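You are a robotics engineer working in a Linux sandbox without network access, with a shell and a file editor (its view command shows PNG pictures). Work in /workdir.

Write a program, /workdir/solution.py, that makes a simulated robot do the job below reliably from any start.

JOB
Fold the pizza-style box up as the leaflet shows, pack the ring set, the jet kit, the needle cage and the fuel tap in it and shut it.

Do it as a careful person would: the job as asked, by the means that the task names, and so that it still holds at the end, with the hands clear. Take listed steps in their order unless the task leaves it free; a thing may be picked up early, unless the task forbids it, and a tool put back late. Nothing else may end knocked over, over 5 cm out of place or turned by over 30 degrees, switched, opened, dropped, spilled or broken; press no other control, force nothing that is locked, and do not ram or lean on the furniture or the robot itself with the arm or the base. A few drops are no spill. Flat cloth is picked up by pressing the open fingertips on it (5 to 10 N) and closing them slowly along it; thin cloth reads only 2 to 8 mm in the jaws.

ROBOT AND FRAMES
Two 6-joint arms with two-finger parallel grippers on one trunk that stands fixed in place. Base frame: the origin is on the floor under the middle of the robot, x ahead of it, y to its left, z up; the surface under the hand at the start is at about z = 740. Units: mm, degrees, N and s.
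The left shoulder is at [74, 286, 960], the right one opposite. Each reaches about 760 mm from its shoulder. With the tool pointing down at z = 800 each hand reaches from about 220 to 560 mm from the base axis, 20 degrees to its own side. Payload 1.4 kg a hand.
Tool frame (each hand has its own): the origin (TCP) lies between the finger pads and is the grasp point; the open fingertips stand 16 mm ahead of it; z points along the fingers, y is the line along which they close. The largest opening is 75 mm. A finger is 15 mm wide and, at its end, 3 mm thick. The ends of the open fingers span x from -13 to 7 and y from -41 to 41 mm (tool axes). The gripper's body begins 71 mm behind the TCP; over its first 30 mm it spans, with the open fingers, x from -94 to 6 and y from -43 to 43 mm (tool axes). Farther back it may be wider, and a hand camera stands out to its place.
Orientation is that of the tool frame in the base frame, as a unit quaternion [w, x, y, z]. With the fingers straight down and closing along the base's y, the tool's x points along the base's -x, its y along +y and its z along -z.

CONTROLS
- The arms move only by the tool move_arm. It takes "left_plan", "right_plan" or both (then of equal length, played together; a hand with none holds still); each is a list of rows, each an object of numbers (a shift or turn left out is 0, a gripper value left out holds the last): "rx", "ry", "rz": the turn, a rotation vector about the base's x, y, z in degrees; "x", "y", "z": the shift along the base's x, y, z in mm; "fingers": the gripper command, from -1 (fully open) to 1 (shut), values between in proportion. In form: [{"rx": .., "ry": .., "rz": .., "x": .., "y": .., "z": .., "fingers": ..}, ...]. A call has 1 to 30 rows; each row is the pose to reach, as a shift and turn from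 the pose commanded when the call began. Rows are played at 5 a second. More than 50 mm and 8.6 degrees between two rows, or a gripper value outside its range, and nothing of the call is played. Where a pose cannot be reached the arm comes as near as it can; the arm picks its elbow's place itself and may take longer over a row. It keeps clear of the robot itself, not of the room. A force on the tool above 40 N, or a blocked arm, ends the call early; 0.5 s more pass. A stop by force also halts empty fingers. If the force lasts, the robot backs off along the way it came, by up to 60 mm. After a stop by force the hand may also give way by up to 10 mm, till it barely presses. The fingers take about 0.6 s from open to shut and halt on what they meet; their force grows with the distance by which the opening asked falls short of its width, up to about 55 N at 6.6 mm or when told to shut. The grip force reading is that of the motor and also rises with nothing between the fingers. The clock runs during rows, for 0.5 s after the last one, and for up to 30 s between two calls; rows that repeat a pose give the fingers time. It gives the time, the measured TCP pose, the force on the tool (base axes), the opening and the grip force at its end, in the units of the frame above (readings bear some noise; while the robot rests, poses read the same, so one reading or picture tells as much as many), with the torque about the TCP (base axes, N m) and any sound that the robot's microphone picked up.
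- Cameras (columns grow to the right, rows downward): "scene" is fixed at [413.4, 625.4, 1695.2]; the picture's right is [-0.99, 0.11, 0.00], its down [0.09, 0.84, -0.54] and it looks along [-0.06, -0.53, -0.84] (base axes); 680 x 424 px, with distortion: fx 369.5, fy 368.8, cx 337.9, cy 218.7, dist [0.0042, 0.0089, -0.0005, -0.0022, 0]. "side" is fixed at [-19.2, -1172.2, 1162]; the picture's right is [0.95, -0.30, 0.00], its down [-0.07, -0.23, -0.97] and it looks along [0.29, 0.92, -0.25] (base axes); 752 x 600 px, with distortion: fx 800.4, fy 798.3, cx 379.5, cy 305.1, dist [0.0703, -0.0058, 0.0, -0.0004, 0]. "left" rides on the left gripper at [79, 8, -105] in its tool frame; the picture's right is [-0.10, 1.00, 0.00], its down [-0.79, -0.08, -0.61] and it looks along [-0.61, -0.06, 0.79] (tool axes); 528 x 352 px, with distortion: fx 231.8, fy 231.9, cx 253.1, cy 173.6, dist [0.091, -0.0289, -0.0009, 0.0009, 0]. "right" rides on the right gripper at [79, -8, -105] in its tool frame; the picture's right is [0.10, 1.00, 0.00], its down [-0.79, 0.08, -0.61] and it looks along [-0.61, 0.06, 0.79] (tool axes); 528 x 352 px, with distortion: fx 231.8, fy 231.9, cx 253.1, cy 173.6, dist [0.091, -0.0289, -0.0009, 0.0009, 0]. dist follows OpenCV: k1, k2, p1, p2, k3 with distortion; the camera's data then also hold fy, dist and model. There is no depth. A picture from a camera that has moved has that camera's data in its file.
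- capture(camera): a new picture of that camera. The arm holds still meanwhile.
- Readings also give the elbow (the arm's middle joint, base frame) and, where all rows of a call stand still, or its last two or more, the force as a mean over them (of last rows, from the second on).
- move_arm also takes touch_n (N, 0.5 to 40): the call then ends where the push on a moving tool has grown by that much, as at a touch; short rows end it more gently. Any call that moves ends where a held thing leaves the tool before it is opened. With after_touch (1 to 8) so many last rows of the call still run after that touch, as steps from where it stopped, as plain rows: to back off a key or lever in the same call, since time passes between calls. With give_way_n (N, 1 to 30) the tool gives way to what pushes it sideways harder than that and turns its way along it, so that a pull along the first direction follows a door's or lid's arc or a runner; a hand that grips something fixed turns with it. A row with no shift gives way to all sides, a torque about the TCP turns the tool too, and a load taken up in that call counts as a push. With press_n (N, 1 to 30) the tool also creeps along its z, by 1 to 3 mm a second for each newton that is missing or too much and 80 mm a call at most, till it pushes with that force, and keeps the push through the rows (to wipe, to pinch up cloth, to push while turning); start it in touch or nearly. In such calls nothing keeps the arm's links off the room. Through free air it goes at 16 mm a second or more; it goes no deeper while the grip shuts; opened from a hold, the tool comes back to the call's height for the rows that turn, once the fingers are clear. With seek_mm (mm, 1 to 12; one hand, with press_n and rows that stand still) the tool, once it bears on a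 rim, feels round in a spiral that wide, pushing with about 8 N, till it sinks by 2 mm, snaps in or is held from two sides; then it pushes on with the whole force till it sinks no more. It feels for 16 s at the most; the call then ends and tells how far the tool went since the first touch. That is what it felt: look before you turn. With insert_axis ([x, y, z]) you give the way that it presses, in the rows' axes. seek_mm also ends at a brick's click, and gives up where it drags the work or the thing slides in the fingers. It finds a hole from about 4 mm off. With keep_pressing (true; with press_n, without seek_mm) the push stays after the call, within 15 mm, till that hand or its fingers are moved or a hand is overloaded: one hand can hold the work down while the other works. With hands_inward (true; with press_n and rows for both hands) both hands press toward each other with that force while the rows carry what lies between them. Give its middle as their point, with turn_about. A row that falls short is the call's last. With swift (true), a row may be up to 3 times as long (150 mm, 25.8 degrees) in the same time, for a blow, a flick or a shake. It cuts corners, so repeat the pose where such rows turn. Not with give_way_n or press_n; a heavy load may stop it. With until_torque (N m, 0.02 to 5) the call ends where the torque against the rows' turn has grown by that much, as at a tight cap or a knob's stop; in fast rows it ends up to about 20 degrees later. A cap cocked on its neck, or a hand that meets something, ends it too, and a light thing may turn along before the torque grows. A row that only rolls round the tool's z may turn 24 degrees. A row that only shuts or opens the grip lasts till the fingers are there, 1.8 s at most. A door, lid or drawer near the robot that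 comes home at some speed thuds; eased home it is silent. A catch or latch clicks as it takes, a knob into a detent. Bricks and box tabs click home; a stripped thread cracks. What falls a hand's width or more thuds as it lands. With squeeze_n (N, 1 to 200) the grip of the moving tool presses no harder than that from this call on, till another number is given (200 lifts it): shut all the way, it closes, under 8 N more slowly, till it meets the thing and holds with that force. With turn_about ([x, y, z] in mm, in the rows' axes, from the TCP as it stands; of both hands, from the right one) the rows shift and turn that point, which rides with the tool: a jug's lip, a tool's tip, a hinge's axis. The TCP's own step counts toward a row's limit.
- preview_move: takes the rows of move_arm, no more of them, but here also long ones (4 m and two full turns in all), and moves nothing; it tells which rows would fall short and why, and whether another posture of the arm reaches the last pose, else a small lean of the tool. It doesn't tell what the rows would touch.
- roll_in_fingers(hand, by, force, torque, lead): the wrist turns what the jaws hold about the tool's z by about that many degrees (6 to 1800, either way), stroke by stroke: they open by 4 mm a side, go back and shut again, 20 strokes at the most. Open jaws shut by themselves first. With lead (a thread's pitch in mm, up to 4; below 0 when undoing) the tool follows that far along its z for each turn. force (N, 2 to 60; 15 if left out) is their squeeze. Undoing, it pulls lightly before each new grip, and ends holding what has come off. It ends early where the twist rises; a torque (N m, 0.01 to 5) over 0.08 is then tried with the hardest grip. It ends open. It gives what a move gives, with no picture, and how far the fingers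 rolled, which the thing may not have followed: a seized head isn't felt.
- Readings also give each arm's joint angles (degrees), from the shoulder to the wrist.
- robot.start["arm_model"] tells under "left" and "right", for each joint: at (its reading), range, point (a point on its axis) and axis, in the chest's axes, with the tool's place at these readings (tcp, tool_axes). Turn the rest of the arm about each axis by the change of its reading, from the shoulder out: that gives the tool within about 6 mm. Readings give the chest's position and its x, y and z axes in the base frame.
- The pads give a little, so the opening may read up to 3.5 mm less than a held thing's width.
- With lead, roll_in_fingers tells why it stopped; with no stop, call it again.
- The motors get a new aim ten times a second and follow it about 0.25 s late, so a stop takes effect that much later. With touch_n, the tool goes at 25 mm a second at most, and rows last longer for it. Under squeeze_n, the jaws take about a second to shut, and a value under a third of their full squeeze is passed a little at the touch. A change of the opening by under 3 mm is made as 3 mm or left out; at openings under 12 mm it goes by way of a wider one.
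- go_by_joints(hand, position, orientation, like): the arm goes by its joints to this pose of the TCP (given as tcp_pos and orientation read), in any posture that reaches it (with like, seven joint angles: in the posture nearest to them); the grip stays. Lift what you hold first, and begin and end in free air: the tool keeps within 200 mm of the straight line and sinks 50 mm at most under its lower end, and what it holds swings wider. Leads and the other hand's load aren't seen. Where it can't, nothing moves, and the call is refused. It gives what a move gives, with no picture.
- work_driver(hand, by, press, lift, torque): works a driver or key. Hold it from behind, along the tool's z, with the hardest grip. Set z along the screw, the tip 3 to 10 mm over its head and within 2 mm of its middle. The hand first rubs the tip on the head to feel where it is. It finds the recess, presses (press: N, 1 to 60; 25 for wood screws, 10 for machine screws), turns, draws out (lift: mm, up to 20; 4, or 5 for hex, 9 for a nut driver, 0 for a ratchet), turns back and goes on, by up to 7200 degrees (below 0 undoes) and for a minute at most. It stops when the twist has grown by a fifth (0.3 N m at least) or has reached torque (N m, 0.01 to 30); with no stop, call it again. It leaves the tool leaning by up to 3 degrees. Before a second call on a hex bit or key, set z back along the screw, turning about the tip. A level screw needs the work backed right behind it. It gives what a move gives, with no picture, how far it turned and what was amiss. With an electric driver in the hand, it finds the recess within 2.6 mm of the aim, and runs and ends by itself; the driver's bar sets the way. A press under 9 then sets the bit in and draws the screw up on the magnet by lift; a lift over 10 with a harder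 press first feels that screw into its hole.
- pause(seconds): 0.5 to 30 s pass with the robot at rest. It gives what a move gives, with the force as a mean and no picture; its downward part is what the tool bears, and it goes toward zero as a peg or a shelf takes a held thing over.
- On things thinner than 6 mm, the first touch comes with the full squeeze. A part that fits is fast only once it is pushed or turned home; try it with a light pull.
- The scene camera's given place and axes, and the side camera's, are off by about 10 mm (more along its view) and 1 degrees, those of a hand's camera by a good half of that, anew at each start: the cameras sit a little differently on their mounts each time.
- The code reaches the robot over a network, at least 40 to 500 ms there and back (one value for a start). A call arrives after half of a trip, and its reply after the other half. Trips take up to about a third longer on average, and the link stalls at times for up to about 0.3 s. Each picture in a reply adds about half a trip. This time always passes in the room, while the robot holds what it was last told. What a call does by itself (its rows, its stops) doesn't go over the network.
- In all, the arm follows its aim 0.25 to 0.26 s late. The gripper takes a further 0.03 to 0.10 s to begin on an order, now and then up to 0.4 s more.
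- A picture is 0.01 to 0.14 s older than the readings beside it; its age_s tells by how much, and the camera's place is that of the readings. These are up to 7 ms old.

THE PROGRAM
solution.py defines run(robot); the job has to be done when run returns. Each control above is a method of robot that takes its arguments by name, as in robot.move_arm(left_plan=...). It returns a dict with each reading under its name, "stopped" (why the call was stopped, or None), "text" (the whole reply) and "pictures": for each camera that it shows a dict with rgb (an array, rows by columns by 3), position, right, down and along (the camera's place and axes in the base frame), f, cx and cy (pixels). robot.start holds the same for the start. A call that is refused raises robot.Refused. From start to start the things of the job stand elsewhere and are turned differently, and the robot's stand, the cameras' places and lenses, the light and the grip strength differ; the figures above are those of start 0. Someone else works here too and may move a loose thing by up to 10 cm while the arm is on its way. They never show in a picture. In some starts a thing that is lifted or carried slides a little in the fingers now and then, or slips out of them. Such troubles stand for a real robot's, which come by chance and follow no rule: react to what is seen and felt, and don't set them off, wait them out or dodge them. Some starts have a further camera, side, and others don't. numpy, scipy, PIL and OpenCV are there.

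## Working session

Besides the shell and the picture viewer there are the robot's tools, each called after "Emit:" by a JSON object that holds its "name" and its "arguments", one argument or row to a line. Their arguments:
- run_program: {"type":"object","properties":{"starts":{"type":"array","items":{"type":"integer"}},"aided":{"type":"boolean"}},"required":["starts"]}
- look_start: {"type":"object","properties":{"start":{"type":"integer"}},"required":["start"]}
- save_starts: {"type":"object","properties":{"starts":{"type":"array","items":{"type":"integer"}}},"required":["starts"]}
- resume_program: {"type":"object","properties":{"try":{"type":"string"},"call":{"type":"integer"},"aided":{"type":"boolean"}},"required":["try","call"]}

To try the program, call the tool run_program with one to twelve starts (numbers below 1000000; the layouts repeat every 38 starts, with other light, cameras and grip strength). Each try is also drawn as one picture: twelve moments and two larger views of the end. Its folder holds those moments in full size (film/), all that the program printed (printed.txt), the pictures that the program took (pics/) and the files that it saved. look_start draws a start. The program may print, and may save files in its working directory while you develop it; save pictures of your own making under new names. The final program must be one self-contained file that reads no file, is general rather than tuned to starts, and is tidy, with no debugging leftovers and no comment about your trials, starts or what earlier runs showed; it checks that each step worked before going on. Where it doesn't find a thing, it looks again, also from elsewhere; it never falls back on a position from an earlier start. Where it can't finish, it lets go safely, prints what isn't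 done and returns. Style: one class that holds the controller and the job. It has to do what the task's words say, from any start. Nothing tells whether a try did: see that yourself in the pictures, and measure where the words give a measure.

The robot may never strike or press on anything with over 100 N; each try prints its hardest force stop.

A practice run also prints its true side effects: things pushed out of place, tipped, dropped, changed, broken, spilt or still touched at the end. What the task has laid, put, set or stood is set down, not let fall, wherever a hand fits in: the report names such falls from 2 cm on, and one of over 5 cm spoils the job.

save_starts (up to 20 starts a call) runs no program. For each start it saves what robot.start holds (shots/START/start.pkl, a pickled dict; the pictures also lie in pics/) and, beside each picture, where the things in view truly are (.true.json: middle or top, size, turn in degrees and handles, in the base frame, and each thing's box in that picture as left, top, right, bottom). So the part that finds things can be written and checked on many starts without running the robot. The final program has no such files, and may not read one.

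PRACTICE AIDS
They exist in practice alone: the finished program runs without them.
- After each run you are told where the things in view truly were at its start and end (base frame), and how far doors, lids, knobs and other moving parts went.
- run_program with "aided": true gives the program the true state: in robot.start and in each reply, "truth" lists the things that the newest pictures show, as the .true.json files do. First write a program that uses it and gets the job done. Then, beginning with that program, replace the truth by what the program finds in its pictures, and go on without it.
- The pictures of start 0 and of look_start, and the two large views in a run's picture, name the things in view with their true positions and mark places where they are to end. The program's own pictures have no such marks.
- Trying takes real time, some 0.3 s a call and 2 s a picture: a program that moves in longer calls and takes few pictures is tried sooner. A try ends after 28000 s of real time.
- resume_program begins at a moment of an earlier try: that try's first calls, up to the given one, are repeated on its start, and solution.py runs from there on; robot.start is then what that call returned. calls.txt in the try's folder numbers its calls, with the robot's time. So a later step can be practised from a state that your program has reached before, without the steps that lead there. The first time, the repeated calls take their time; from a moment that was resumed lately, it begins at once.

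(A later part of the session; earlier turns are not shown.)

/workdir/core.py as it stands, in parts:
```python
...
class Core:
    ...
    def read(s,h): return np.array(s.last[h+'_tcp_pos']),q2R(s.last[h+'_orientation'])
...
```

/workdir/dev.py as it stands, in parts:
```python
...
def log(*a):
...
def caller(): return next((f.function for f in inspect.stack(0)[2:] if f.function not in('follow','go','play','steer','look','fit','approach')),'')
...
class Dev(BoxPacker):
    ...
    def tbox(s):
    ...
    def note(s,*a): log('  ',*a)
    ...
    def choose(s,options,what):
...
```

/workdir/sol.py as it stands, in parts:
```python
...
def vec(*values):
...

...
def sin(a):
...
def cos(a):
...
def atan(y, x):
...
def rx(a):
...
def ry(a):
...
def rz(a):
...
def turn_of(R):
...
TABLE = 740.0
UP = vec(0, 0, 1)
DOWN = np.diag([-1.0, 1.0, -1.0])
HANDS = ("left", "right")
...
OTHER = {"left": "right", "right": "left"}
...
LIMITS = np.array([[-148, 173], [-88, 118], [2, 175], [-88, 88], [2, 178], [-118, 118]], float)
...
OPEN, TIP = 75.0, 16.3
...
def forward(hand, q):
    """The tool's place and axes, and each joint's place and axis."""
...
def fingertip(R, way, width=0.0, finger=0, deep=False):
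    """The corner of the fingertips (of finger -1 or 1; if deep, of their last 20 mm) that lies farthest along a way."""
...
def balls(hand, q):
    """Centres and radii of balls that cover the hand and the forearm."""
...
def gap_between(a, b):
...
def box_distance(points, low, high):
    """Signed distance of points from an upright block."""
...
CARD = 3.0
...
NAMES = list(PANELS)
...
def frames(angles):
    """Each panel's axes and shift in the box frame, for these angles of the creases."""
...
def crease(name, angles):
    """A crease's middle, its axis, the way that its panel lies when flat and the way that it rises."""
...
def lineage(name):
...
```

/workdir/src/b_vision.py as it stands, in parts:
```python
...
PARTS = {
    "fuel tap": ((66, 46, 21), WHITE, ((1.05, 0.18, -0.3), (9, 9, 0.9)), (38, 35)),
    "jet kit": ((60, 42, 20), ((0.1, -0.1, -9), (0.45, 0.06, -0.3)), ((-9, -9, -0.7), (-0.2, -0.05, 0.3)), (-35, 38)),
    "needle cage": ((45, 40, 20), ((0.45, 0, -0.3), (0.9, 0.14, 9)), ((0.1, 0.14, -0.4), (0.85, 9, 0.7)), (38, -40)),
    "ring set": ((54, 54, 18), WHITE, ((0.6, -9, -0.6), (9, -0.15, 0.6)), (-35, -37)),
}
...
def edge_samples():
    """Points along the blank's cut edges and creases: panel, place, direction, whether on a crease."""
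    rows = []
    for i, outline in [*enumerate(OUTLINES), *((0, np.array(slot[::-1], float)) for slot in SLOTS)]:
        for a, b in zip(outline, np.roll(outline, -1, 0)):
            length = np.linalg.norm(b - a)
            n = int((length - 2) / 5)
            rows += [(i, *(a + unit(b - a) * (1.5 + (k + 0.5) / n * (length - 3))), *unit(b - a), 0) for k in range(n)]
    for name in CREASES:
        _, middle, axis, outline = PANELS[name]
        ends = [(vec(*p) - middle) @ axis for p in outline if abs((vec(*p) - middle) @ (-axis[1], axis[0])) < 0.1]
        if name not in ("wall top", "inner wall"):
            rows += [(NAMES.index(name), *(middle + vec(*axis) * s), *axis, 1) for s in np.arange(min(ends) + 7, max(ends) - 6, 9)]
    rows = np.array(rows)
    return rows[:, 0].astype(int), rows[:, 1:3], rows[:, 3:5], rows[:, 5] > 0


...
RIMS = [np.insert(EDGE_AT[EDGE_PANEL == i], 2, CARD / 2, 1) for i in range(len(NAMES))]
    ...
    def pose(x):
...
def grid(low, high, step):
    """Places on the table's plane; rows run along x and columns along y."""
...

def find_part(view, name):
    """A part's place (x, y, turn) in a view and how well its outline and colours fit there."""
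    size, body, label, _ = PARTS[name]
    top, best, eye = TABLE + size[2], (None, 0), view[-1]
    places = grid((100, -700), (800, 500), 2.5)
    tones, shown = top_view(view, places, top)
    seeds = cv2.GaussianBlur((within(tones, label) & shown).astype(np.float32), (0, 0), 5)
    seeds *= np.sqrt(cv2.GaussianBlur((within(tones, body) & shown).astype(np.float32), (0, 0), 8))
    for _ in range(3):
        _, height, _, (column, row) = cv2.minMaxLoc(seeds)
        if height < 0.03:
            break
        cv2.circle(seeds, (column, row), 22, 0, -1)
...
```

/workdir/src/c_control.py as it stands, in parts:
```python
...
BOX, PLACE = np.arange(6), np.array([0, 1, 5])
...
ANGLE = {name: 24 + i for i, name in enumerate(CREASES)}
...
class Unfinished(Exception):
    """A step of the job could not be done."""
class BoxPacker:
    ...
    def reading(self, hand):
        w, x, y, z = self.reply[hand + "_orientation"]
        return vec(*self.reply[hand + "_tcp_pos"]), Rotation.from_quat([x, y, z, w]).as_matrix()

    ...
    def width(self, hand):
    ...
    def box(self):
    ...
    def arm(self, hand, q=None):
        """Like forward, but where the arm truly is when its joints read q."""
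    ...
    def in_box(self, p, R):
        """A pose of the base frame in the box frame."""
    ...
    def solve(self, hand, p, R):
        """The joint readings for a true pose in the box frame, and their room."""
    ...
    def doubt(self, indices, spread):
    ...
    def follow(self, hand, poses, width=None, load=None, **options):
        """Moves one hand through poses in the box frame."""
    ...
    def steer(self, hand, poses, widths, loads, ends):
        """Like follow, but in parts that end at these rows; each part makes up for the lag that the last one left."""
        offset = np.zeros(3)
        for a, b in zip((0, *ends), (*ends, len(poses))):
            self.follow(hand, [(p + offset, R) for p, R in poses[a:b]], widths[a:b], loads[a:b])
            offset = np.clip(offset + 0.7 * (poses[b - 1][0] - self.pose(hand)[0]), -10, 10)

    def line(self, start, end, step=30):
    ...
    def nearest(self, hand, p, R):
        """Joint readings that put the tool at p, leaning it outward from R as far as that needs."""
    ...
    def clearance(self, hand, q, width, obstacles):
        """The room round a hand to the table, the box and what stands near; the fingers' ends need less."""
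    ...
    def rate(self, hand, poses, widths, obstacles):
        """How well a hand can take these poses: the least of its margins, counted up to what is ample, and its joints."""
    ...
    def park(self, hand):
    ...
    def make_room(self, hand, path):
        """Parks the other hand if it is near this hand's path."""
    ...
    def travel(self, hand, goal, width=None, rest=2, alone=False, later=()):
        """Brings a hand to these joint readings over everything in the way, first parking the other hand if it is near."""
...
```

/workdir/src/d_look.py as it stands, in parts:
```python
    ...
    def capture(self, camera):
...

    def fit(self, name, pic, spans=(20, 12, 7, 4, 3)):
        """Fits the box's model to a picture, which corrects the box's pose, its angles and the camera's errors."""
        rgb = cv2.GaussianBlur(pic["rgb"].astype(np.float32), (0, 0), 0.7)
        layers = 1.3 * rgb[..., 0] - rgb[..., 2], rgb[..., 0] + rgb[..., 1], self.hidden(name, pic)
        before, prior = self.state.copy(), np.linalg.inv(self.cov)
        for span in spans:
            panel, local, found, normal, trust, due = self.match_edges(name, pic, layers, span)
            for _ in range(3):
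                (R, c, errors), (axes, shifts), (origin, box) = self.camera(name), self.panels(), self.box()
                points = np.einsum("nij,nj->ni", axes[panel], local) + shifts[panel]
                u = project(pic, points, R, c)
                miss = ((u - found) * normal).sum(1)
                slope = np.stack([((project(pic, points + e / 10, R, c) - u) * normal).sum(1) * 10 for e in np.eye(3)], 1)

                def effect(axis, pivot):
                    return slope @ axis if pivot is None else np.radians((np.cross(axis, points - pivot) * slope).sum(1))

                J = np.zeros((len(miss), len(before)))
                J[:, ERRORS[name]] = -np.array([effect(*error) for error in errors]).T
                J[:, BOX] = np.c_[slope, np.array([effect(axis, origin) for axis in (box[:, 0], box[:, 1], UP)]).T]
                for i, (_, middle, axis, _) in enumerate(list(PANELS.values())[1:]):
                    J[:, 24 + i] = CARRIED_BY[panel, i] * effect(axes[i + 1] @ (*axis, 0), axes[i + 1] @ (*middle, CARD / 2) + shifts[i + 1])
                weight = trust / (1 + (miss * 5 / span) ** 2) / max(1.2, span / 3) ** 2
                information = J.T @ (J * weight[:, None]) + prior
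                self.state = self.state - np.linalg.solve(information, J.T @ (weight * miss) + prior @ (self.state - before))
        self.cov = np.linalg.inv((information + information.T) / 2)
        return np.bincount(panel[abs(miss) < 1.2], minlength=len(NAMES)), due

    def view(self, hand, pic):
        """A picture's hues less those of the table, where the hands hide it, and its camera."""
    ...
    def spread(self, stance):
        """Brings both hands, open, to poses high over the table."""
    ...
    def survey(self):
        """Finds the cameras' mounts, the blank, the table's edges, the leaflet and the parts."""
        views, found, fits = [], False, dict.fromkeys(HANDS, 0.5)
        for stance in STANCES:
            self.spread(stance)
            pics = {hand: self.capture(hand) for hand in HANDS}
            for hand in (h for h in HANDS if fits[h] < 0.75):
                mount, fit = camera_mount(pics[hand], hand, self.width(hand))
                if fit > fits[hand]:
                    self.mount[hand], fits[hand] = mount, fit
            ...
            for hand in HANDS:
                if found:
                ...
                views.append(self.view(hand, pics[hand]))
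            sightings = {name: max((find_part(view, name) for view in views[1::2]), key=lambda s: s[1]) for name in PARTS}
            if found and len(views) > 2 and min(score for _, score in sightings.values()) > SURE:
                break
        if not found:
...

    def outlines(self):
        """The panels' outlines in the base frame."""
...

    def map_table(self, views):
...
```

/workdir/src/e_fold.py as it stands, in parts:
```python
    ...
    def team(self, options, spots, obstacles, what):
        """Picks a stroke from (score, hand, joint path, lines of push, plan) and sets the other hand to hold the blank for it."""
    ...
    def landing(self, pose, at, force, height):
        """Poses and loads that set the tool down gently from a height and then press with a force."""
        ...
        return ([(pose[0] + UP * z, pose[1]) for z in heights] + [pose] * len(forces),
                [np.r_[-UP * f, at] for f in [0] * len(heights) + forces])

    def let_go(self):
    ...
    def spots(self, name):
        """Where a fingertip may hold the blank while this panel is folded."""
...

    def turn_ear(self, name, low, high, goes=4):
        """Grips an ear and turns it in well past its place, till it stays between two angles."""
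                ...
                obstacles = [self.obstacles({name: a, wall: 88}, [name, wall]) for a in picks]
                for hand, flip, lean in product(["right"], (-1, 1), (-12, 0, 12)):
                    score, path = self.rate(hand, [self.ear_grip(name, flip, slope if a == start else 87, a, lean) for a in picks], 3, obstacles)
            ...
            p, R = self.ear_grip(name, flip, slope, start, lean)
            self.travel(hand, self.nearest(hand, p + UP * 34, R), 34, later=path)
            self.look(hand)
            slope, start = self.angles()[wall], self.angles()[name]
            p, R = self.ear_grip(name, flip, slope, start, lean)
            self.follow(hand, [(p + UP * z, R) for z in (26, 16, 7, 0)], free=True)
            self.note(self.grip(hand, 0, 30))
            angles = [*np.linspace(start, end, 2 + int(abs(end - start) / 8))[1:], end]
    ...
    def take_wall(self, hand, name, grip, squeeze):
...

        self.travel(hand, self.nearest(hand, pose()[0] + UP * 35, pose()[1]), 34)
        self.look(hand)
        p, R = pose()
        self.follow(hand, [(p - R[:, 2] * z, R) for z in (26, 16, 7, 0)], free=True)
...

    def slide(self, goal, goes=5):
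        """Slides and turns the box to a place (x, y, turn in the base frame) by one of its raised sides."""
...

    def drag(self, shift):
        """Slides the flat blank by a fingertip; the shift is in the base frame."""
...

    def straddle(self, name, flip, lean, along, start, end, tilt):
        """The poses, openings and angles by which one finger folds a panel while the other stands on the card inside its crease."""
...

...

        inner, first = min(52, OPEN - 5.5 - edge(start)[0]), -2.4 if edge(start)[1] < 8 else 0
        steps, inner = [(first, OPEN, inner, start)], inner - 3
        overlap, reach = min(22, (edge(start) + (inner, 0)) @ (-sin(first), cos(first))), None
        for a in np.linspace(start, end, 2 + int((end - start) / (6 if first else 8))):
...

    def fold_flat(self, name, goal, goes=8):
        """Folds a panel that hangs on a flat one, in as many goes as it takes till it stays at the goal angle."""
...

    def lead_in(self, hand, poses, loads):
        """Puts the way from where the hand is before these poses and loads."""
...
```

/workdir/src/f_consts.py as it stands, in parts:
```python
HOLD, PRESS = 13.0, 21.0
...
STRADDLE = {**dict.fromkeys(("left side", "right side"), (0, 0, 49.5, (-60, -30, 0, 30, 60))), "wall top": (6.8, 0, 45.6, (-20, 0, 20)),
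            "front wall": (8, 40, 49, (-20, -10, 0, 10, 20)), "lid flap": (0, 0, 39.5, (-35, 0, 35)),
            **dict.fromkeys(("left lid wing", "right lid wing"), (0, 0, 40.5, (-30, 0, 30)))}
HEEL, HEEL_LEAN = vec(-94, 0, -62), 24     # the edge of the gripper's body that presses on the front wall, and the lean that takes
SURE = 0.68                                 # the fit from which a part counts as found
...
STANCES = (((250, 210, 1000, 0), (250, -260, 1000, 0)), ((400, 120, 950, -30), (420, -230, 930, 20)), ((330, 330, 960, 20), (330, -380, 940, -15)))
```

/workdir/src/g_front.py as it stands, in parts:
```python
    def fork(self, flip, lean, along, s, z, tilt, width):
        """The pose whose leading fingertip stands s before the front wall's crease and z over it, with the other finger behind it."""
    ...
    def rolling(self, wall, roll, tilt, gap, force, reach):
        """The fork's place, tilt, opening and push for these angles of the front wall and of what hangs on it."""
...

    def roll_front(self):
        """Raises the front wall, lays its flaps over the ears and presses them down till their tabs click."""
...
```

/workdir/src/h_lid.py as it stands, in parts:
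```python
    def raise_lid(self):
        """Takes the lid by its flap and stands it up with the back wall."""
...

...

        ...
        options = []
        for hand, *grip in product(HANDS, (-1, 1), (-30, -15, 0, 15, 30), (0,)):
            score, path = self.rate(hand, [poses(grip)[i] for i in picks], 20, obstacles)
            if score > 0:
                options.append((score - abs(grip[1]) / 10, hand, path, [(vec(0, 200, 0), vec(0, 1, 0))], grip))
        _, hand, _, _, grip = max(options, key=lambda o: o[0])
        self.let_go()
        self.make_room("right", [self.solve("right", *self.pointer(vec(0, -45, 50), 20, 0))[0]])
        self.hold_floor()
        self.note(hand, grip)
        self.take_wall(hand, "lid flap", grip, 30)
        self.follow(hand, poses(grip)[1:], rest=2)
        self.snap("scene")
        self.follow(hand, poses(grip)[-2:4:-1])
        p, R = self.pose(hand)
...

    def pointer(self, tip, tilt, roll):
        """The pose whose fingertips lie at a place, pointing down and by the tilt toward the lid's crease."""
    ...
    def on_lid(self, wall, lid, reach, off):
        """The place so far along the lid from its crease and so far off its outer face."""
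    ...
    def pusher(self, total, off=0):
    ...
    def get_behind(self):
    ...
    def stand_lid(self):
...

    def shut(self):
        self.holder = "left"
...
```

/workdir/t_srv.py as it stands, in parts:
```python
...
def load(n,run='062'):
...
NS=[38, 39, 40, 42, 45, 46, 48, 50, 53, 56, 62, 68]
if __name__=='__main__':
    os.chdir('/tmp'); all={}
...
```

View /workdir/v/m.png

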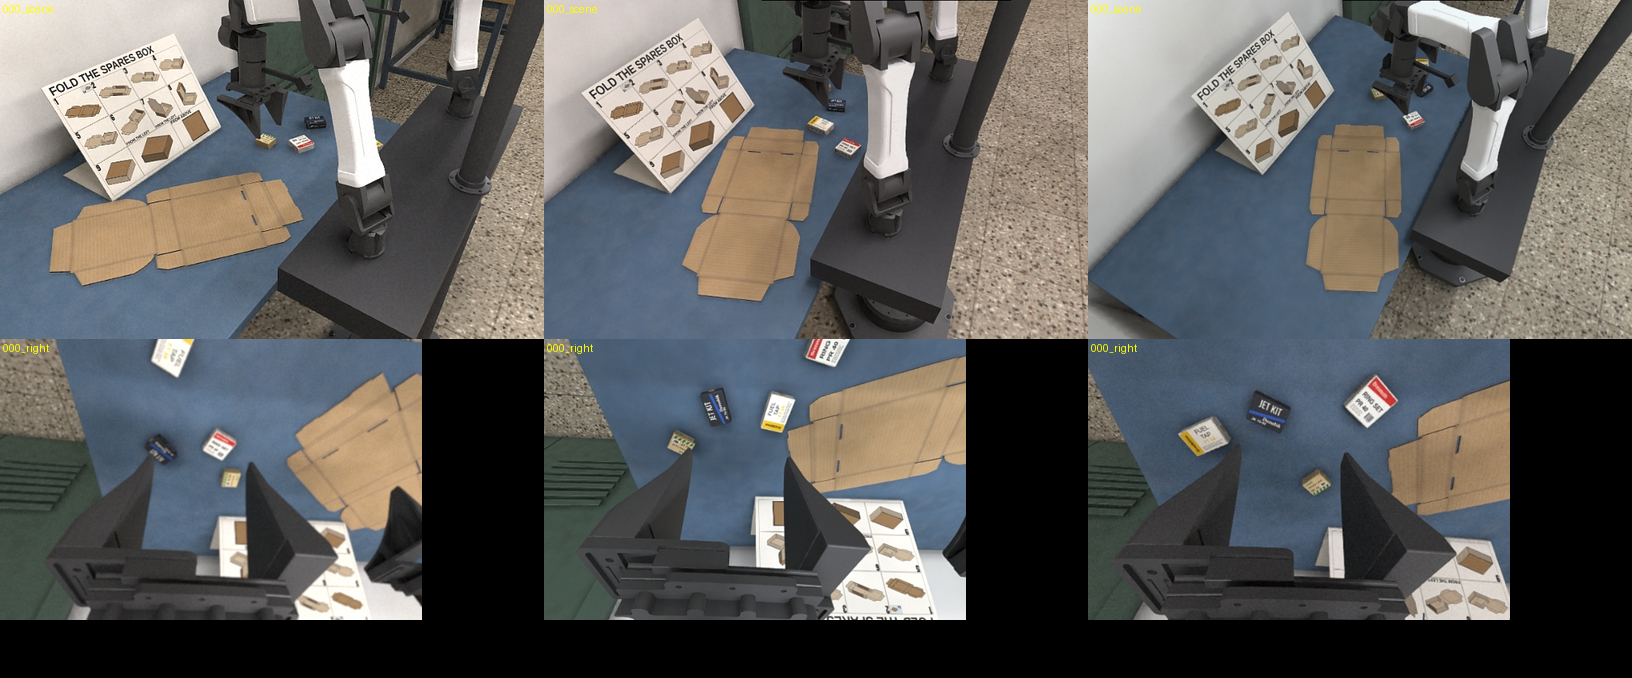

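```bash
cd /workdir && python3 - <<'E'
def sub(f,a,b,n=1):
    t=open(f).read(); assert a in t,(f,a); open(f,'w').write(t.replace(a,b) if n==0 else t.replace(a,b,n))
def cut(f,a,b,new=''):
    t=open(f).read(); i=t.index(a); j=t.index(b,i) if b else len(t); open(f,'w').write(t[:i]+new+t[j:])
v='src/b_vision.py'; d='src/d_look.py'; e='src/e_fold.py'; g='src/g_front.py'; h='src/h_lid.py'; c='src/c_control.py'
sub(v,'def find_part(view, name):\n    """A part\'s place (x, y, turn) in a view and','def find_part(view, name, corner):\n    """A part\'s place (x, y, turn) beyond the table\'s corner in a view, and')
sub(v,'grid((100, -700), (800, 500), 2.5)','grid(corner - 10, (800, 300), 2.5)')
cut(d,'            sightings = {name','    def outlines','''            if found and len(views) > 2:
                self.map_table(views)
                sightings = {name: max((find_part(view, name, self.table) for view in views), key=lambda s: s[1]) for name in PARTS}
                self.parts = {name: place for name, (place, score) in sightings.items() if score > 0.45}
                if min(score for _, score in sightings.values()) > SURE:
                    break
        if not found:
            raise Unfinished("find the blank")
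        self.map_table(views)

''')
sub(d,'''    def fit(self, name''','''    def approach(self, hand, p, R, width, later=()):
        """Brings a hand to a pose and looks; False if the box turns out to lie elsewhere."""
        self.travel(hand, self.nearest(hand, p, R), width, later=later)
        self.look(hand)
        return np.linalg.norm(self.pose(hand)[0] - p) < 30

    def fit(self, name''')
# ---- folding
cut(e,'    def drag(','    def straddle')
sub(e,'def turn_ear(self, name, low, high, goes=4):','def turn_ear(self, name, low, high, goes=5):')
sub(e,'for hand, flip, lean in product(["right"], (-1, 1), (-12, 0, 12)):','for hand, flip, lean in product(["right" if "front" in name else "left"], (-1, 1), (-12, 0, 12)):')
sub(e,'''            self.travel(hand, self.nearest(hand, p + UP * 34, R), 34, later=path)
            self.look(hand)
''','''            if not self.approach(hand, p + UP * 34, R, 34, path):
                continue
''')
sub(e,'self.note(self.grip(hand, 0, 30))','self.grip(hand, 0, 30)')
sub(e,'''        self.travel(hand, self.nearest(hand, pose()[0] + UP * 35, pose()[1]), 34)
        self.look(hand)
''','''        if not self.approach(hand, pose()[0] + UP * 35, pose()[1], 34):
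            return False
''')
sub(e,'def straddle(self, name, flip, lean, along, start, end, tilt):','def straddle(self, name, flip, lean, along, start, end, tilt, style):')
sub(e,'''        inner, first = min(52, OPEN - 5.5 - edge(start)[0]), -2.4 if edge(start)[1] < 8 else 0
        steps, inner = [(first, OPEN, inner, start)], inner - 3
''','''        inner, first = (style[0], style[1]) if edge(start)[1] < 8 else (52, 0)
        inner = min(inner, OPEN - 5.5 - edge(start)[0])
        steps, inner = [(first, min(OPEN, inner + edge(start)[0] + (5.5 if first else OPEN)), inner, start)], inner - 3
''')
cut(e,'    def fold_flat','    def lead_in','''    def fold_flat(self, name, goal, goes=12):
        """Folds a panel that hangs on a flat one, in as many goes as it takes till it stays at the goal angle."""
        shares = {name: 0.6, "inner wall": 0.4} if name == "wall top" else {name: 1}
        end, moved = (goal + 9 * len(shares)) / 0.6, [n for n in NAMES if name in lineage(n)]
        for go in range(goes + 1):
            start, style = sum(self.angles()[n] for n in shares), self.style(name, go)
            if start > goal - 4:
                return
            if go == goes:
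                raise Unfinished(f"fold the {name}")
            options, obstacles = [], {}
            for hand, flip, lean, along in product(HANDS, (-1, 1), (-20, -10, 0, 10, 20, 35), STRADDLE[name][3]):
                for tilt in (40, 33, 26):
                    poses, widths, angles = self.straddle(name, flip, lean, along, start, end, tilt, style)
                    picks = 0, len(poses) // 2, -1
                    for a in (angles[i] for i in picks if angles[i] not in obstacles):
                        obstacles[a] = self.obstacles({n: a * share for n, share in shares.items()}, moved)
                    score, path = self.rate(hand, [poses[i] for i in picks], [widths[i] for i in picks], [obstacles[angles[i]] for i in picks])
                    if score > 0:
                        away = abs(path[0] - self.aim[hand]).max()
                        options.append((min(score, 8) + tilt / 3 - abs(lean) / 6 - abs(along) / 100 - min(away, 40) / 10, (hand, flip, lean, along, tilt)))
                        break
            hand, flip, lean, along, tilt = self.choose(options, f"reach the {name}")
            self.let_go()
            poses, widths, _ = self.straddle(name, flip, lean, along, start, end, tilt, style)
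            p, R = poses[0]
            if np.linalg.norm(self.pose(hand)[0] - p - UP * 20) > 55 or start < 12 or np.linalg.norm(turn_of(self.pose(hand)[1] @ R.T)) > 8:
                if not self.approach(hand, p + UP * 16, R, widths[0], [self.solve(hand, *poses[-1])[0]]):
                    continue
            start = sum(self.angles()[n] for n in shares)
            poses, widths, angles = self.straddle(name, flip, lean, along, start, end, tilt, style)
            tip, flat = fingertip(R, -UP) * (1, 0, 1), start < 12
            down, loads = self.lead_in(hand, *self.landing(poses[0], tip + (0, flip * (widths[0] / 7 if flat else 30), 0), 16, 16))
            press = [np.r_[-UP * PRESS, tip + (0, flip * w / 2, 0)] for w in widths[1:]]
            if start < 50:
                inward = np.r_[-crease(name, {})[2] * style[2] * flat, 0, 0, 0]
                self.follow(hand, down + [poses[1]] * 2, [widths[0]] * len(down) + [widths[1] - 2], loads + [loads[-1] + inward], rest=0)
                first = [np.r_[-UP * PRESS, tip + (0, flip * widths[1] * y, 0)] + inward for y in (style[3] if flat else (0.45, 0.45))]
                self.follow(hand, [poses[1]] * len(first) + poses[2:], 0, first + [load + inward for load in press[1:]], rest=0, squeeze_n=16)
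            else:
                self.follow(hand, down + poses[1:2] + poses[1:], [OPEN] * len(down) + [w - 2 for w in widths[1:2] * 2 + widths[1:]],
                            loads + press[:1] + press, rest=2)
            (p, R), width = self.pose(hand), self.width(hand)
            opening = np.linspace(width, OPEN, 2 + int(max(0, OPEN - width) / 15))
            back = [(p + R @ (0, flip * (width - w) / 2, 0), R) for w in (*opening[1:], OPEN)]
            press = [np.r_[-UP * 10, tip + (0, flip * w / 2, 0)] for w in (*opening[1:], OPEN)]
            rest = max(start, 0.6 * angles[-1] - 9 * len(shares))
            p, R = self.straddle(name, flip, lean, along, rest, max(end, rest + 10), tilt, style)[0][0]
            lifted = back[-1][0] + UP * 20, back[-1][1]
            self.follow(hand, back + [lifted] + self.line(lifted, (p + UP * (16 + 40 * sin(rest)), R), 40), opening + 3,
                        press + [np.zeros(6)], free=True, squeeze_n=200)
            self.doubt(PLACE, (5, 5, 1.5))
            for n, share in shares.items():
                self.expect(n, rest * share, 12)
            self.look(hand)
            self.note("GO", name, "style", style, "lean", lean, "from", round(start), "to", round(sum(self.angles()[n] for n in shares)))

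    def style(self, name, go):
        return STYLES[go % len(STYLES)]

''')
open('src/f_consts.py','a').write('''# Ways to lift a flat panel: the inner fingertip's distance from the crease, the tool's tilt, its push inward, and where the load lies.
STYLES = ((52, -2.4, 0, (0.18, 0.3)), (14, -3, 0, (0.18, 0.3)), (14, -3, 4, (0.18, 0.3)), (52, -2.4, 4, (0.2, 0.3, 0.4)))
PAD = vec(-3, 0, 7)                         # the middle of what the fingers hold a part with
# Where the box is best worked on, near to and far from the robot.
STATIONS = {"front": ((365, -55, 10), (445, -145, -6)), "back": ((380, 85, -6), (445, 140, 1)), "lid": ((380, 10, -8), (445, 0, -8))}
''')
# ---- front
cut(g,'    def roll_front','ZZZ' and None,'''    def roll_front(self, goes=5):
        """Raises the front wall, lays its flaps over the ears and presses them down till their tabs click."""
        for _ in range(goes):
            for ear in ("left front ear", "right front ear") if self.angles()["front wall"] < 62 else ():
                self.turn_ear(ear, 70, 104)
            if self.roll_over():
                return
        raise Unfinished("lock the front wall")

    def roll_over(self):
        wall, bent = self.angles()["front wall"], self.angles()["wall top"] + self.angles()["inner wall"]
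        if wall < 25:
            edge = 49 + 55 * cos(bent)
            steps = [(s, z, 48, 0, 0, 0, wall, bent) for s, z in ((edge + 12, 5.5), (edge, 5.5), (edge - 9, 6.5))]
            steps += [(*step[:3], step[3] * (step[-2] > 35), *step[4:]) for step in (
                self.rolling(*stage, 40) for stage in ((2, 30, 48, 30, 1), (15, 40, 48, 30, 1), (30, 43, 48, 30, 1), (45, 45, 47, 14, 1),
                                                       (58, 46, 45, 8, 1), (70, 49, 42, 4, 1.5), (76, 58, 39, 0, 2), (78, 72, 36, 0, 2)))]
            steps.append(self.rolling(86, 86, 32, 0, 2, 32))
            ends, picks = (1, 3, 6, 8, 10), (0, 5, 8, -3, -1)
        else:
            first, last = (bent, 86) if bent < 86 else (bent - 12, bent - 12)
            steps = [self.rolling(wall - 8, bent - 12, 45, 14, 0, 37)]
            for share in np.linspace(0, 1, 7):
                steps.append(self.rolling(wall + (88 - wall) * share, *(np.interp(share, (0, 0.6, 1), values) for values in (
                    (first, last - 4, last), (45, 38, 32), (10, 0, 0), (0.5, 2, 2), (37, 35, 30)))))
            ends, picks = (1, 3, 5, 7), (0, 2, 5, -3, -1)
        steps += [(-26, 60, 35, 32, 0, 0, 90, 90), (-22, 46, 15, 31, 0, -4, 82, 115), (-20, 22, 0, 27, 0, -5, 88, 150)]
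        touched = ["front wall", "wall top", "inner wall", "left front ear", "right front ear"]
        picks = [steps[i] for i in picks]
        obstacles = [self.obstacles({"front wall": wall, "wall top": top / 2, "inner wall": top / 2}, touched) for *_, wall, top in picks]
        options = []
        for hand, flip, lean, along in product(["right"], (-1, 1), (-15, 0, 15), (44, 52, 60)):
            poses = [self.fork(flip, lean, flip * along, *step[:4])[0] for step in picks]
            score, path = self.rate(hand, poses, [step[3] for step in picks], obstacles)
            heel, room = self.solve(hand, *self.fork(flip, HEEL_LEAN, flip * along, -9, 16, 0, 10)[0])
            if min(score, room) > 0:
                options.append((score + min(room, 10) - abs(lean) / 5 - abs(along - 56) / 4, hand, path + [heel],
                                [(poses[2][0], vec(0, 4, 0))], (flip, lean, flip * along)))
        hand, grip = self.team(options, self.spots("floor"), obstacles[-1:], "reach the front wall with both hands")
        self.note(hand, grip)
        poses, tips = zip(*(self.fork(*grip, *step[:4]) for step in steps))
        loads = [np.r_[0, -step[4], step[5], tip] for step, tip in zip(steps, tips)]
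        widths = [step[3] for step in steps]
        p, R = poses[0]
        if not self.approach(hand, p - R[:, 2] * 25, R, widths[0]):
            return False
        self.steer(hand, poses[:-3], widths[:-3], loads[:-3], ends)
        clicked = False
        for push in (0, 2, 4, 6, 6, 6):
            rows = self.line(poses[-3], poses[-2], 35)[1:] + self.line(poses[-2], poses[-1], 25)
            self.follow(hand, rows, np.linspace(widths[-2], widths[-1], len(rows)), loads[-2], rest=0)
            self.follow(hand, [poses[-1]] * 2, None, loads[-1] - (0, 0, push, 0, 0, 0))
            if self.pose(hand)[0][2] < 52:
                clicked = self.seat_front(hand, grip, poses[-1])
                break
            self.go(hand, *poses[-3], widths[-3], np.zeros(6), rest=2)
        p, R = self.fork(*grip, -10, 22, 0, 30)[0]
        self.follow(hand, [(p + UP * z, R) for z in (35, 60, 80) if p[2] + z > self.pose(hand)[0][2]], 34, np.zeros(6), free=True)
        self.doubt(PLACE, (4, 4, 1.5))
        for name, angles in (("front wall", (53, 90)), ("wall top", (33, 90)), ("inner wall", (55, 89)), ("left front ear", (86, 90)),
                             ("right front ear", (86, 90)), ("left side", (79, 89)), ("right side", (79, 89))):
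            self.expect(name, angles[clicked], 1.5 if clicked else 10)
        self.look(hand)
        return clicked

    def seat_front(self, hand, grip, start):
        """Presses the doubled wall down with the gripper's body while the fingers squeeze it; True if its tabs click."""
        end = self.fork(grip[0], HEEL_LEAN, grip[2], -9, 16, -2, 10)[0]
        self.follow(hand, self.line(start, (end[0] + UP * 10, end[1]), 30), [24, 21, 18, 16], np.zeros(6), free=True)
        self.follow(hand, [end] * 3, 16, np.zeros(6))
        clicks = 0
        for force in (24, 27, 28, 28):
            self.follow(hand, [end] * 9, [15, 15, 15, 15, 8, 4, 4, 4, 11], [np.r_[-UP * min(f, force), HEEL] for f in (6, 12, 18, 24, 28)], rest=2)
            clicks += self.reply["text"].count("click")
            if clicks:
                break
        self.follow(hand, [end] * 4, 30, [np.r_[-UP * f, HEEL] for f in (20, 15, 7, 0)])
        return clicks > 0
''')
# ---- lid
sub(h,'''        self.snap("scene")
''','')
sub(h,'for hand, *grip in product(HANDS, (-1, 1), (-30, -15, 0, 15, 30), (0,)):','for hand, *grip in product(["left"], (-1, 1), (-30, -15, 0, 15, 30), (0,)):')
sub(h,'''                options.append((score - abs(grip[1]) / 10, hand, path, [(vec(0, 200, 0), vec(0, 1, 0))], grip))
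        _, hand, _, _, grip = max(options, key=lambda o: o[0])
''','''                options.append((score - abs(grip[1]) / 10, (hand, tuple(grip))))
        hand, grip = self.choose(options, "reach the lid's flap")
''')
sub(h,'''        self.note(hand, grip)
''','')
cut(h,'    def shut(self)',None,'''    def clamp(self, lid, width=OPEN):
        """The pose with one fingertip on the lid and, when wide open, the other behind the back wall."""
        front = self.on_lid(90, lid, 65, 2)
        R = rx(-np.degrees(np.arccos((96 - front[1]) / OPEN)) if width == OPEN else -38) @ DOWN
        return front - R @ (0, -width / 2, TIP), R

    def shut(self):
        """Pushes the lid over while the other hand holds the box and then steers the flap in."""
        self.holder = None
        self.get_behind()
        self.holder = "left"
        self.approach("right", *self.pointer(vec(0, -115, 45), 50, 0), 0)
        self.go("right", *self.pointer(vec(0, -97, 36), 50, 0), free=True)
        self.follow("left", [self.pusher(a) for a in np.linspace(45, 122, 11)])
        lids, widths = (38, 44, 50, 56, 62, 68, 72), (15, 30, 45, 60, OPEN, OPEN, OPEN)
        self.follow("left", [self.clamp(*step) for step in zip(lids, widths)], widths)
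        self.follow("right", [self.pointer(vec(0, y, z), tilt, 0) for y, z, tilt in ((-105, 42, 45), (-115, 55, 37), (-115, 62, 30), (-110, 62, 25))], free=True)
        self.snap("right")
        self.steer("right", [self.pointer(vec(0, y, 62), 25, 0) for y in (-100, -90, -82, -76, -74)], [0] * 5,
                   [vec(0, f, 0, 0, 0, TIP) for f in (0, 1.2, 2.4, 4, 4)], (3,))
        self.follow("left", [self.clamp(a) for a in (75, 78, 81)], load=[vec(0, 0, -f, 0, -37, TIP) for f in (3, 6, 9)])
        self.go("right", *self.pointer(vec(0, -120, 85), 25, 0), load=np.zeros(6))
        self.snap("right")
        self.follow("left", [self.clamp(a) for a in (84, 87, 90)], load=vec(0, 0, -9, 0, -37, TIP))
        self.go("right", *self.pointer(vec(0, -70, 80), 20, 0))
        poses, loads = self.landing(self.pointer(vec(0, -70, 53), 20, 0), vec(0, 0, TIP), 14, 22)
        self.follow("right", poses, load=loads, rest=3)
        self.follow("right", [self.pointer(vec(0, -70 - z, 53 + z), 20, 0) for z in (0, 0, 10, 30, 60)], load=np.zeros(6))
        p, R = self.clamp(90)
        self.follow("left", [(p + vec(0, 0.4, 1) * z, R) for z in (0, 5, 15, 30, 60, 100, 140)], load=np.zeros(6), rest=3)
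        self.holder = None
        for name, angle in (("back wall", 88), ("lid", 90), ("lid flap", 88)):
            self.expect(name, angle, 5)
        self.doubt(PLACE, (5, 8, 2))
        self.look("right")
''')
open('src/i_parts.py','w').write('''
    # ------------------------------------------------------------ the parts

    def part_grip(self, place, way, lean, level=0):
        """The pose that holds a part whose underside lies at a place, so far over the table."""
        R = rz(place[2] + way) @ ry(-lean) @ DOWN
        p = vec(*place[:2], 0) - R @ PAD
        p[2] = TABLE + level + 2 - (R @ fingertip(R, -UP))[2]
        return self.in_box(p, R)

    def sight(self, name):
        """Seeks a part in a new picture from the right hand."""
        place, score = find_part(self.view("right", self.capture("right")), name, self.table)
        self.note("sight", name, place, round(score, 2))
        if score > SURE:
            self.parts[name] = place
        return score > SURE

    def seek(self, name):
        """Looks for a part where it was last, and then all over its half of the table."""
        places = [self.parts.pop(name)[:2] - (40, 0)] if name in self.parts else []
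        for x, y in places + [(330, -300), (470, -300), (470, -120), (330, -120), (380, 30)]:
            R = rz(atan(y + 300, x - 60)) @ ry(-10) @ DOWN
            self.travel("right", self.nearest("right", *self.in_box(vec(np.clip(x, 270, 520), y, TABLE + 150), R)), OPEN)
            if self.sight(name):
                return
        raise Unfinished(f"find the {name}")

    def plan_move(self, name, targets, level):
        """How to grip a part (way, skew, lean, width) and at which of these (cost, place) targets to set it down."""
        (length, width, _), obstacles, options = PARTS[name][0], [self.obstacles({}, [name])], []
        for way, lean in product(range(0, 360, 90), range(-20, 61, 10)):
            size = length if way % 180 else width
            if level and size > width + 5:
                continue
            for skew in (0, -12, 12, -24, 24):
                p, R = self.part_grip(self.parts[name], way + skew, lean)
                score, path = self.rate("right", [(p, R), (p + UP * 30, R), (p - R[:, 2] * 50, R)], OPEN, obstacles)
                if score > 0:
                    break
            for cost, place in targets if score > 0 else ():
                ends = []
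                for swing in (0, 180) if level else (-way,):
                    p, R = self.part_grip(place, way + swing - (way % 180 if level else 0), lean, level)
                    room, end = self.rate("right", [(p, R), (p + UP * (66 if level else 30), R)], size + 12, obstacles)
                    if room > 0:
                        total = min(score, 8) + min(room, 6) - cost - abs(lean - 10) / 10 - abs(skew) / 5 - (size - width) / 3
                        ends.append((total - abs(end[0] - path[0]).max() / 60, (way + skew, lean, size, (p, R), place + (0, 0, swing * (not level)))))
                options += ends
                if ends:
                    break
        return self.choose(options, name) if options else None

    def move_part(self, name, targets, level=0, goes=6):
        """Takes a part to the first of some places that can be reached; False if none can."""
        for _ in range(goes):
            if name not in self.parts:
                self.seek(name)
            plan, before = self.plan_move(name, targets(), level), self.parts[name]
            if plan is None:
                return False
            way, lean, size, end, place = plan
            p, R = self.part_grip(before, way, lean)
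            self.travel("right", self.nearest("right", p - R[:, 2] * 55, R), OPEN)
            if not self.sight(name):
                self.seek(name)
                continue
            period = 90 if PARTS[name][0][0] == PARTS[name][0][1] else 180
            change = self.parts[name] - before
            change[2] = (change[2] + period / 2) % period - period / 2
            if np.linalg.norm(change / (25, 25, 15)) > 1:
                continue
            p, R = self.part_grip(before + change, way, lean)
            self.steer("right", [(p - R[:, 2] * z, R) for z in (42, 30, 22, 15, 9, 4, 0)], [OPEN] * 7, [np.zeros(6)] * 7, (2,))
            if -6 < self.grip("right", 0, 25) - size < 6 and self.carry(end, level):
                self.set_down(end, size)
                self.parts[name] = place
                return True
            (p, R), _ = self.pose("right"), self.grip("right", OPEN)
            self.follow("right", [(p - R[:, 2] * z, R) for z in (15, 35, 55)], free=True)
            self.parts[name] = vec(*self.arm("right")[0][:2], before[2])
            self.seek(name)
        raise Unfinished(f"pick up the {name}")

    def carry(self, end, level):
        """Carries what the right hand holds to over a pose, low but clear of the box's walls; False if it slips out."""
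        (p, R), width, goal = self.pose("right", self.aim["right"]), self.width("right"), self.nearest("right", *end)
        n = 3 + int(max(np.linalg.norm(end[0] - p) / 30, abs(goal - self.aim["right"]).max() / 7))
        poses = [(p + UP * 15, R)]
        for at, q in zip(np.linspace(p, end[0], n), np.linspace(self.aim["right"], goal, n)):
            high = np.interp(box_distance(at[:2], -90, 90), (60, 110), (66, 32)) if level else 32
            poses.append((at + UP * high, self.pose("right", q)[1]))
        self.make_room("right", [self.nearest("right", *pose) for pose in poses])
        if self.follow("right", poses, rest=2, free=True) and level:
            self.look("right")
        return abs(self.width("right") - width) < 5 and np.linalg.norm(self.pose("right")[0] - poses[-1][0]) < 110

    def set_down(self, end, size):
        (p, R), high = end, self.pose("right")[0][2] - end[0][2]
        heights = [high, *np.arange(high - 4, 14, -12), 11, 6, 1, -2]
        self.steer("right", [(p + UP * z, R) for z in heights], [None] * len(heights), [np.zeros(6)] * len(heights), (2,))
        self.grip("right", min(size + 12, OPEN))
        p, R = self.pose("right")
        self.follow("right", [(p + UP * z, R) for z in (8, 25, 50, 75)], free=True)

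    def station(self, name):
        """The place for the box that suits a stage of the work, lies on the table and keeps clear of the leaflet."""
        near, far = np.array(STATIONS[name], float)
        axes, shifts = frames(self.angles())
        rim = np.vstack([points @ R.T + shift for points, R, shift in zip(RIMS, axes, shifts)])[::3]
        options = []
        for x, swing in product(range(350, 451, 5), (0, -4, 4)):
            place = near + (far - near) * (x - near[0]) / (far[0] - near[0]) + (0, 0, swing)
            gap = cdist(rim @ rz(place[2]).T + (*place[:2], TABLE), self.leaflet).min(initial=99)
            options.append((min(gap, 40) / 2 - max(0, self.table[0] + 90 - x) / 3 - abs(x - near[0]) / 15 - abs(swing) / 2, place))
        return max(options, key=lambda option: option[0])[1]

    def in_way(self, places):
        """How deep places lie in the room that the blank needs on its way to its first station and there."""
        depths = []
        for x, y, swing in np.linspace(self.state[PLACE], self.station("front"), 5)[1:]:
            local = (places - (x, y)) @ rz(swing)[:2, :2]
            depths.append(np.minimum(200 - abs(local[..., 0]), local[..., 1] + np.interp(abs(local[..., 0]), (130, 200), (285, 215))))
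        return np.max(depths, 0)

    def free_places(self, name, cost):
        """Places where a part can stand free on the table, the cheapest first."""
        places = grid(self.table + 42, (680, 0), 15).reshape(-1, 2)
        others = [place[:2] for other, place in self.parts.items() if other != name]
        places = places[(cdist(places, np.reshape(others, (-1, 2))).min(1, initial=99) > 76) & (cdist(places, self.leaflet[:, :2]).min(1, initial=99) > 70)]
        costs = cost(places)
        return [(costs[i], vec(*places[i], atan(places[i, 1] + 300, places[i, 0] - 60))) for i in np.argsort(costs)[:40]]

    def clear_way(self):
        """Sets the parts that lie where the box is folded aside."""
        def cost(places):
            return np.maximum(self.in_way(places) + 10, 0) / 2 + abs(np.linalg.norm(places - (60, -300), axis=1) - 300) / 60 + places[:, 1] / 100

        for name in sorted(PARTS, key=lambda n: self.parts.get(n, (0, 0))[1]):
            if name not in self.parts or self.in_way(self.parts[name][:2]) > 0:
                self.move_part(name, lambda: self.free_places(name, cost))

    def pack(self, name):
        def slot():
            origin, axes = self.box()
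            return [(0, vec(*(origin + axes @ (*PARTS[name][3], 0))[:2], self.state[5] + 90))]

        def cost(places):
            return np.linalg.norm(places - self.state[:2] - (0, -260), axis=1) / 30

        if not self.move_part(name, slot, CARD) and not (self.move_part(name, lambda: self.free_places(name, cost)) and self.move_part(name, slot, CARD)):
            raise Unfinished(f"reach the {name}")
''')
open('src/j_job.py','w').write('''
    # ------------------------------------------------------------ the job

    def fold_sides(self):
        sides = ["left side", "right side"][::1 if self.state[0] > 385 else -1]
        try:
            self.fold_flat(sides[0], 77)
        except Unfinished:
            sides.reverse()
            self.fold_flat(sides[0], 77)
        self.slide(self.station("front"))
        self.fold_flat(sides[1], 77)

    def turn_front_ears(self):
        self.slide(self.station("front"))
        for ear in ("right front ear", "left front ear"):
            self.turn_ear(ear, 72, 100)

    def fold_front(self):
        self.fold_flat("wall top", 24)
        self.slide(self.station("front"))
        self.roll_front()

    def turn_back_ears(self):
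        self.slide(self.station("back"))
        for ear in ("right back ear", "left back ear"):
            self.turn_ear(ear, 86, 100)

    def fold_wings(self):
        for name, goal in (("lid flap", 80), ("left lid wing", 90), ("right lid wing", 90)):
            self.fold_flat(name, goal)

    def lift_lid(self):
        self.slide(self.station("lid"))
        self.raise_lid()
        self.stand_lid()

    def pack_parts(self):
        for name in PARTS:
            self.pack(name)

    def retire(self):
        self.let_go()
        for hand in HANDS:
            self.park(hand)

    def steps(self):
        return [self.survey, self.clear_way, self.fold_sides, self.turn_front_ears, self.fold_front, self.turn_back_ears,
                self.fold_wings, self.lift_lid, self.pack_parts, self.shut, self.retire]
''')
sub(c,'self.follow(hand, [(p + offset, R) for p, R in poses[a:b]], widths[a:b], loads[a:b])','self.follow(hand, [(p + offset, R) for p, R in poses[a:b]], widths[a:b], loads[a:b])')
sub('src/i_parts.py','[None] * len(heights)','[0] * len(heights)')
E
./build.sh
cat >> dev.py <<'E'
    def style(s,name,go):
        s.tries=getattr(s,'tries',int(s.robot.start['right_tcp_pos'][0]*10))+1; return STYLES[s.tries%len(STYLES)]
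    def job(s,first=None,last=None):
        import traceback
        on=first is None
        try:
            for f in s.steps():
                on=on or f.__name__==first
                if on: f(); s.mark(f.__name__)
                if f.__name__==last: break
            log('END ok')
        except Unfinished as e: log('END FAIL',e)
        except Exception: log('END CRASH',traceback.format_exc())
E
cat > sim.py <<'E'
"""kinematic stand-in for the robot: checks that the planning code runs"""
from dev import *
import glob
class Fake:
    class Refused(Exception): pass
    def __init__(s,n):
        s.start=pickle.load(open(f'/workdir/shots/{n}/start.pkl','rb')); s.start['truth']=[t for f in glob.glob(f'/workdir/shots/{n}/pics/*.true.json') for t in json.load(open(f))['things']]; s.t=0; s.lay=n
class Dry(Dev):
    aid=False; held=3
    def play(s,paths,widths={},loads={},rest=1,**k):
        tag=caller(); s.reply=dict(s.reply); s.robot.r.t+=.8+.2*(rest+max(map(len,paths.values()))); s.reply['t']=s.robot.r.t; s.reply['text']='click'
        for h,P in paths.items():
            jump=abs(np.diff([s.aim[h],*P],axis=0)).max()
            p,R=forward(h,P[-1])[:2]; s.aim[h]=P[-1]; s.reply[h+'_tcp_pos']=p; s.reply[h+'_orientation']=np.roll(Rotation.from_matrix(R).as_quat(),1)
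            if widths.get(h) is not None and tag!='set_down': s.reply[h+'_width']=min(75,np.ravel(widths[h])[-1])
            if h in loads: s.load[h]=np.atleast_2d(loads[h])[-1]
            m=min((np.minimum(q-LIMITS[:,0],LIMITS[:,1]-q)).min() for q in P); g=min(gap_between(balls(h,q),balls(OTHER[h],s.aim[OTHER[h]])) for q in P); O=s.obstacles(); clr=min(s.clearance(h,q,s.width(h),O) for q in P[:-2] or P)
            log(f'{s.robot.r.t:.0f}',tag,h,len(P),s.pose(h)[0].round(),P[-1].round(),'room',round(m),'gap',round(g),'clr',round(clr),'jump',round(jump),'!!'*bool(m<0 or g<15 or jump>30 or tag=='travel' and clr<0))
        return True
    def look(s,*a,**k): s.robot.r.t+=1; return np.ones(15)*50,np.ones(15)*50
    def fold_flat(s,name,goal,*a):
        if name=='wall top': s.state[ANGLE[name]]=12
        try: super().fold_flat(name,goal,*a)
        except Unfinished as e:
            if 'reach' in str(e): raise
    def expect(s,n,a,sp): super().expect(n,a+5*(n in STRADDLE or 'ear' in n)*(sp>6),sp)
    def grip(s,h,w,*a):
        s.reply[h+'_width']=max(w,s.held if caller()=='move_part' else 3); return s.width(h)
    def plan_move(s,*a):
        p=super().plan_move(*a); s.held=p and p[2]; return p
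    def sight(s,n): return True
    def survey(s):
        s.spread(STANCES[1]); s.load_tab()
    def load_tab(s):
        import os; f=f'/workdir/v/tab{s.robot.r.lay}.pkl'
        s.state[PLACE]=s.tbox(); T=s.robot.truth; s.parts={k:vec(*T[k]['centre'][:2],T[k]['yaw']) for k in PARTS}
        if os.path.exists(f): d=pickle.load(open(f,'rb')); s.table,s.leaflet=d['table'],d['leaflet']
        else: s.table=vec(260 if s.robot.r.lay==29 else 200,min(-400,min(p[1] for p in s.parts.values())-90))
    def snap(s,*a): pass
    def mark(s,n): log('MARK',n,s.state[PLACE],round(s.robot.r.t))
def one(n):
    import os; os.makedirs(f'/tmp/d{n}',exist_ok=True); os.chdir(f'/tmp/d{n}'); open('log.txt','w'); t=time.time(); s=Dry(Fake(n)); s.job()
    L=open('log.txt').read().split('\n'); M=[l for l in L if l.startswith('MARK')]
    return f"{n} {time.time()-t:.0f}s {M[-1] if M else ''} {[l[-400:] for l in L if l.startswith('END')]} !!={[' '.join(l.split()[1:3])+' '+l[l.index('room'):-3] for l in L if l.endswith('!!')][:4]}"
if __name__=='__main__':
    import sys; from multiprocessing import Pool
    with Pool(2) as p:
        for r in p.imap(one,list(map(int,sys.argv[1:]))): print(r,flush=True)
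E
OMP_NUM_THREADS=1 python3 sim.py 7 0
```

```text
7 17s MARK fold_front [365. -55. 10.] 229 ['END FAIL reach the left back ear'] !!=['roll_over right room 48 gap 106 clr 12 jump 44']
0 17s MARK fold_front [365. -55. 10.] 257 ['END FAIL reach the left back ear'] !!=[]
```

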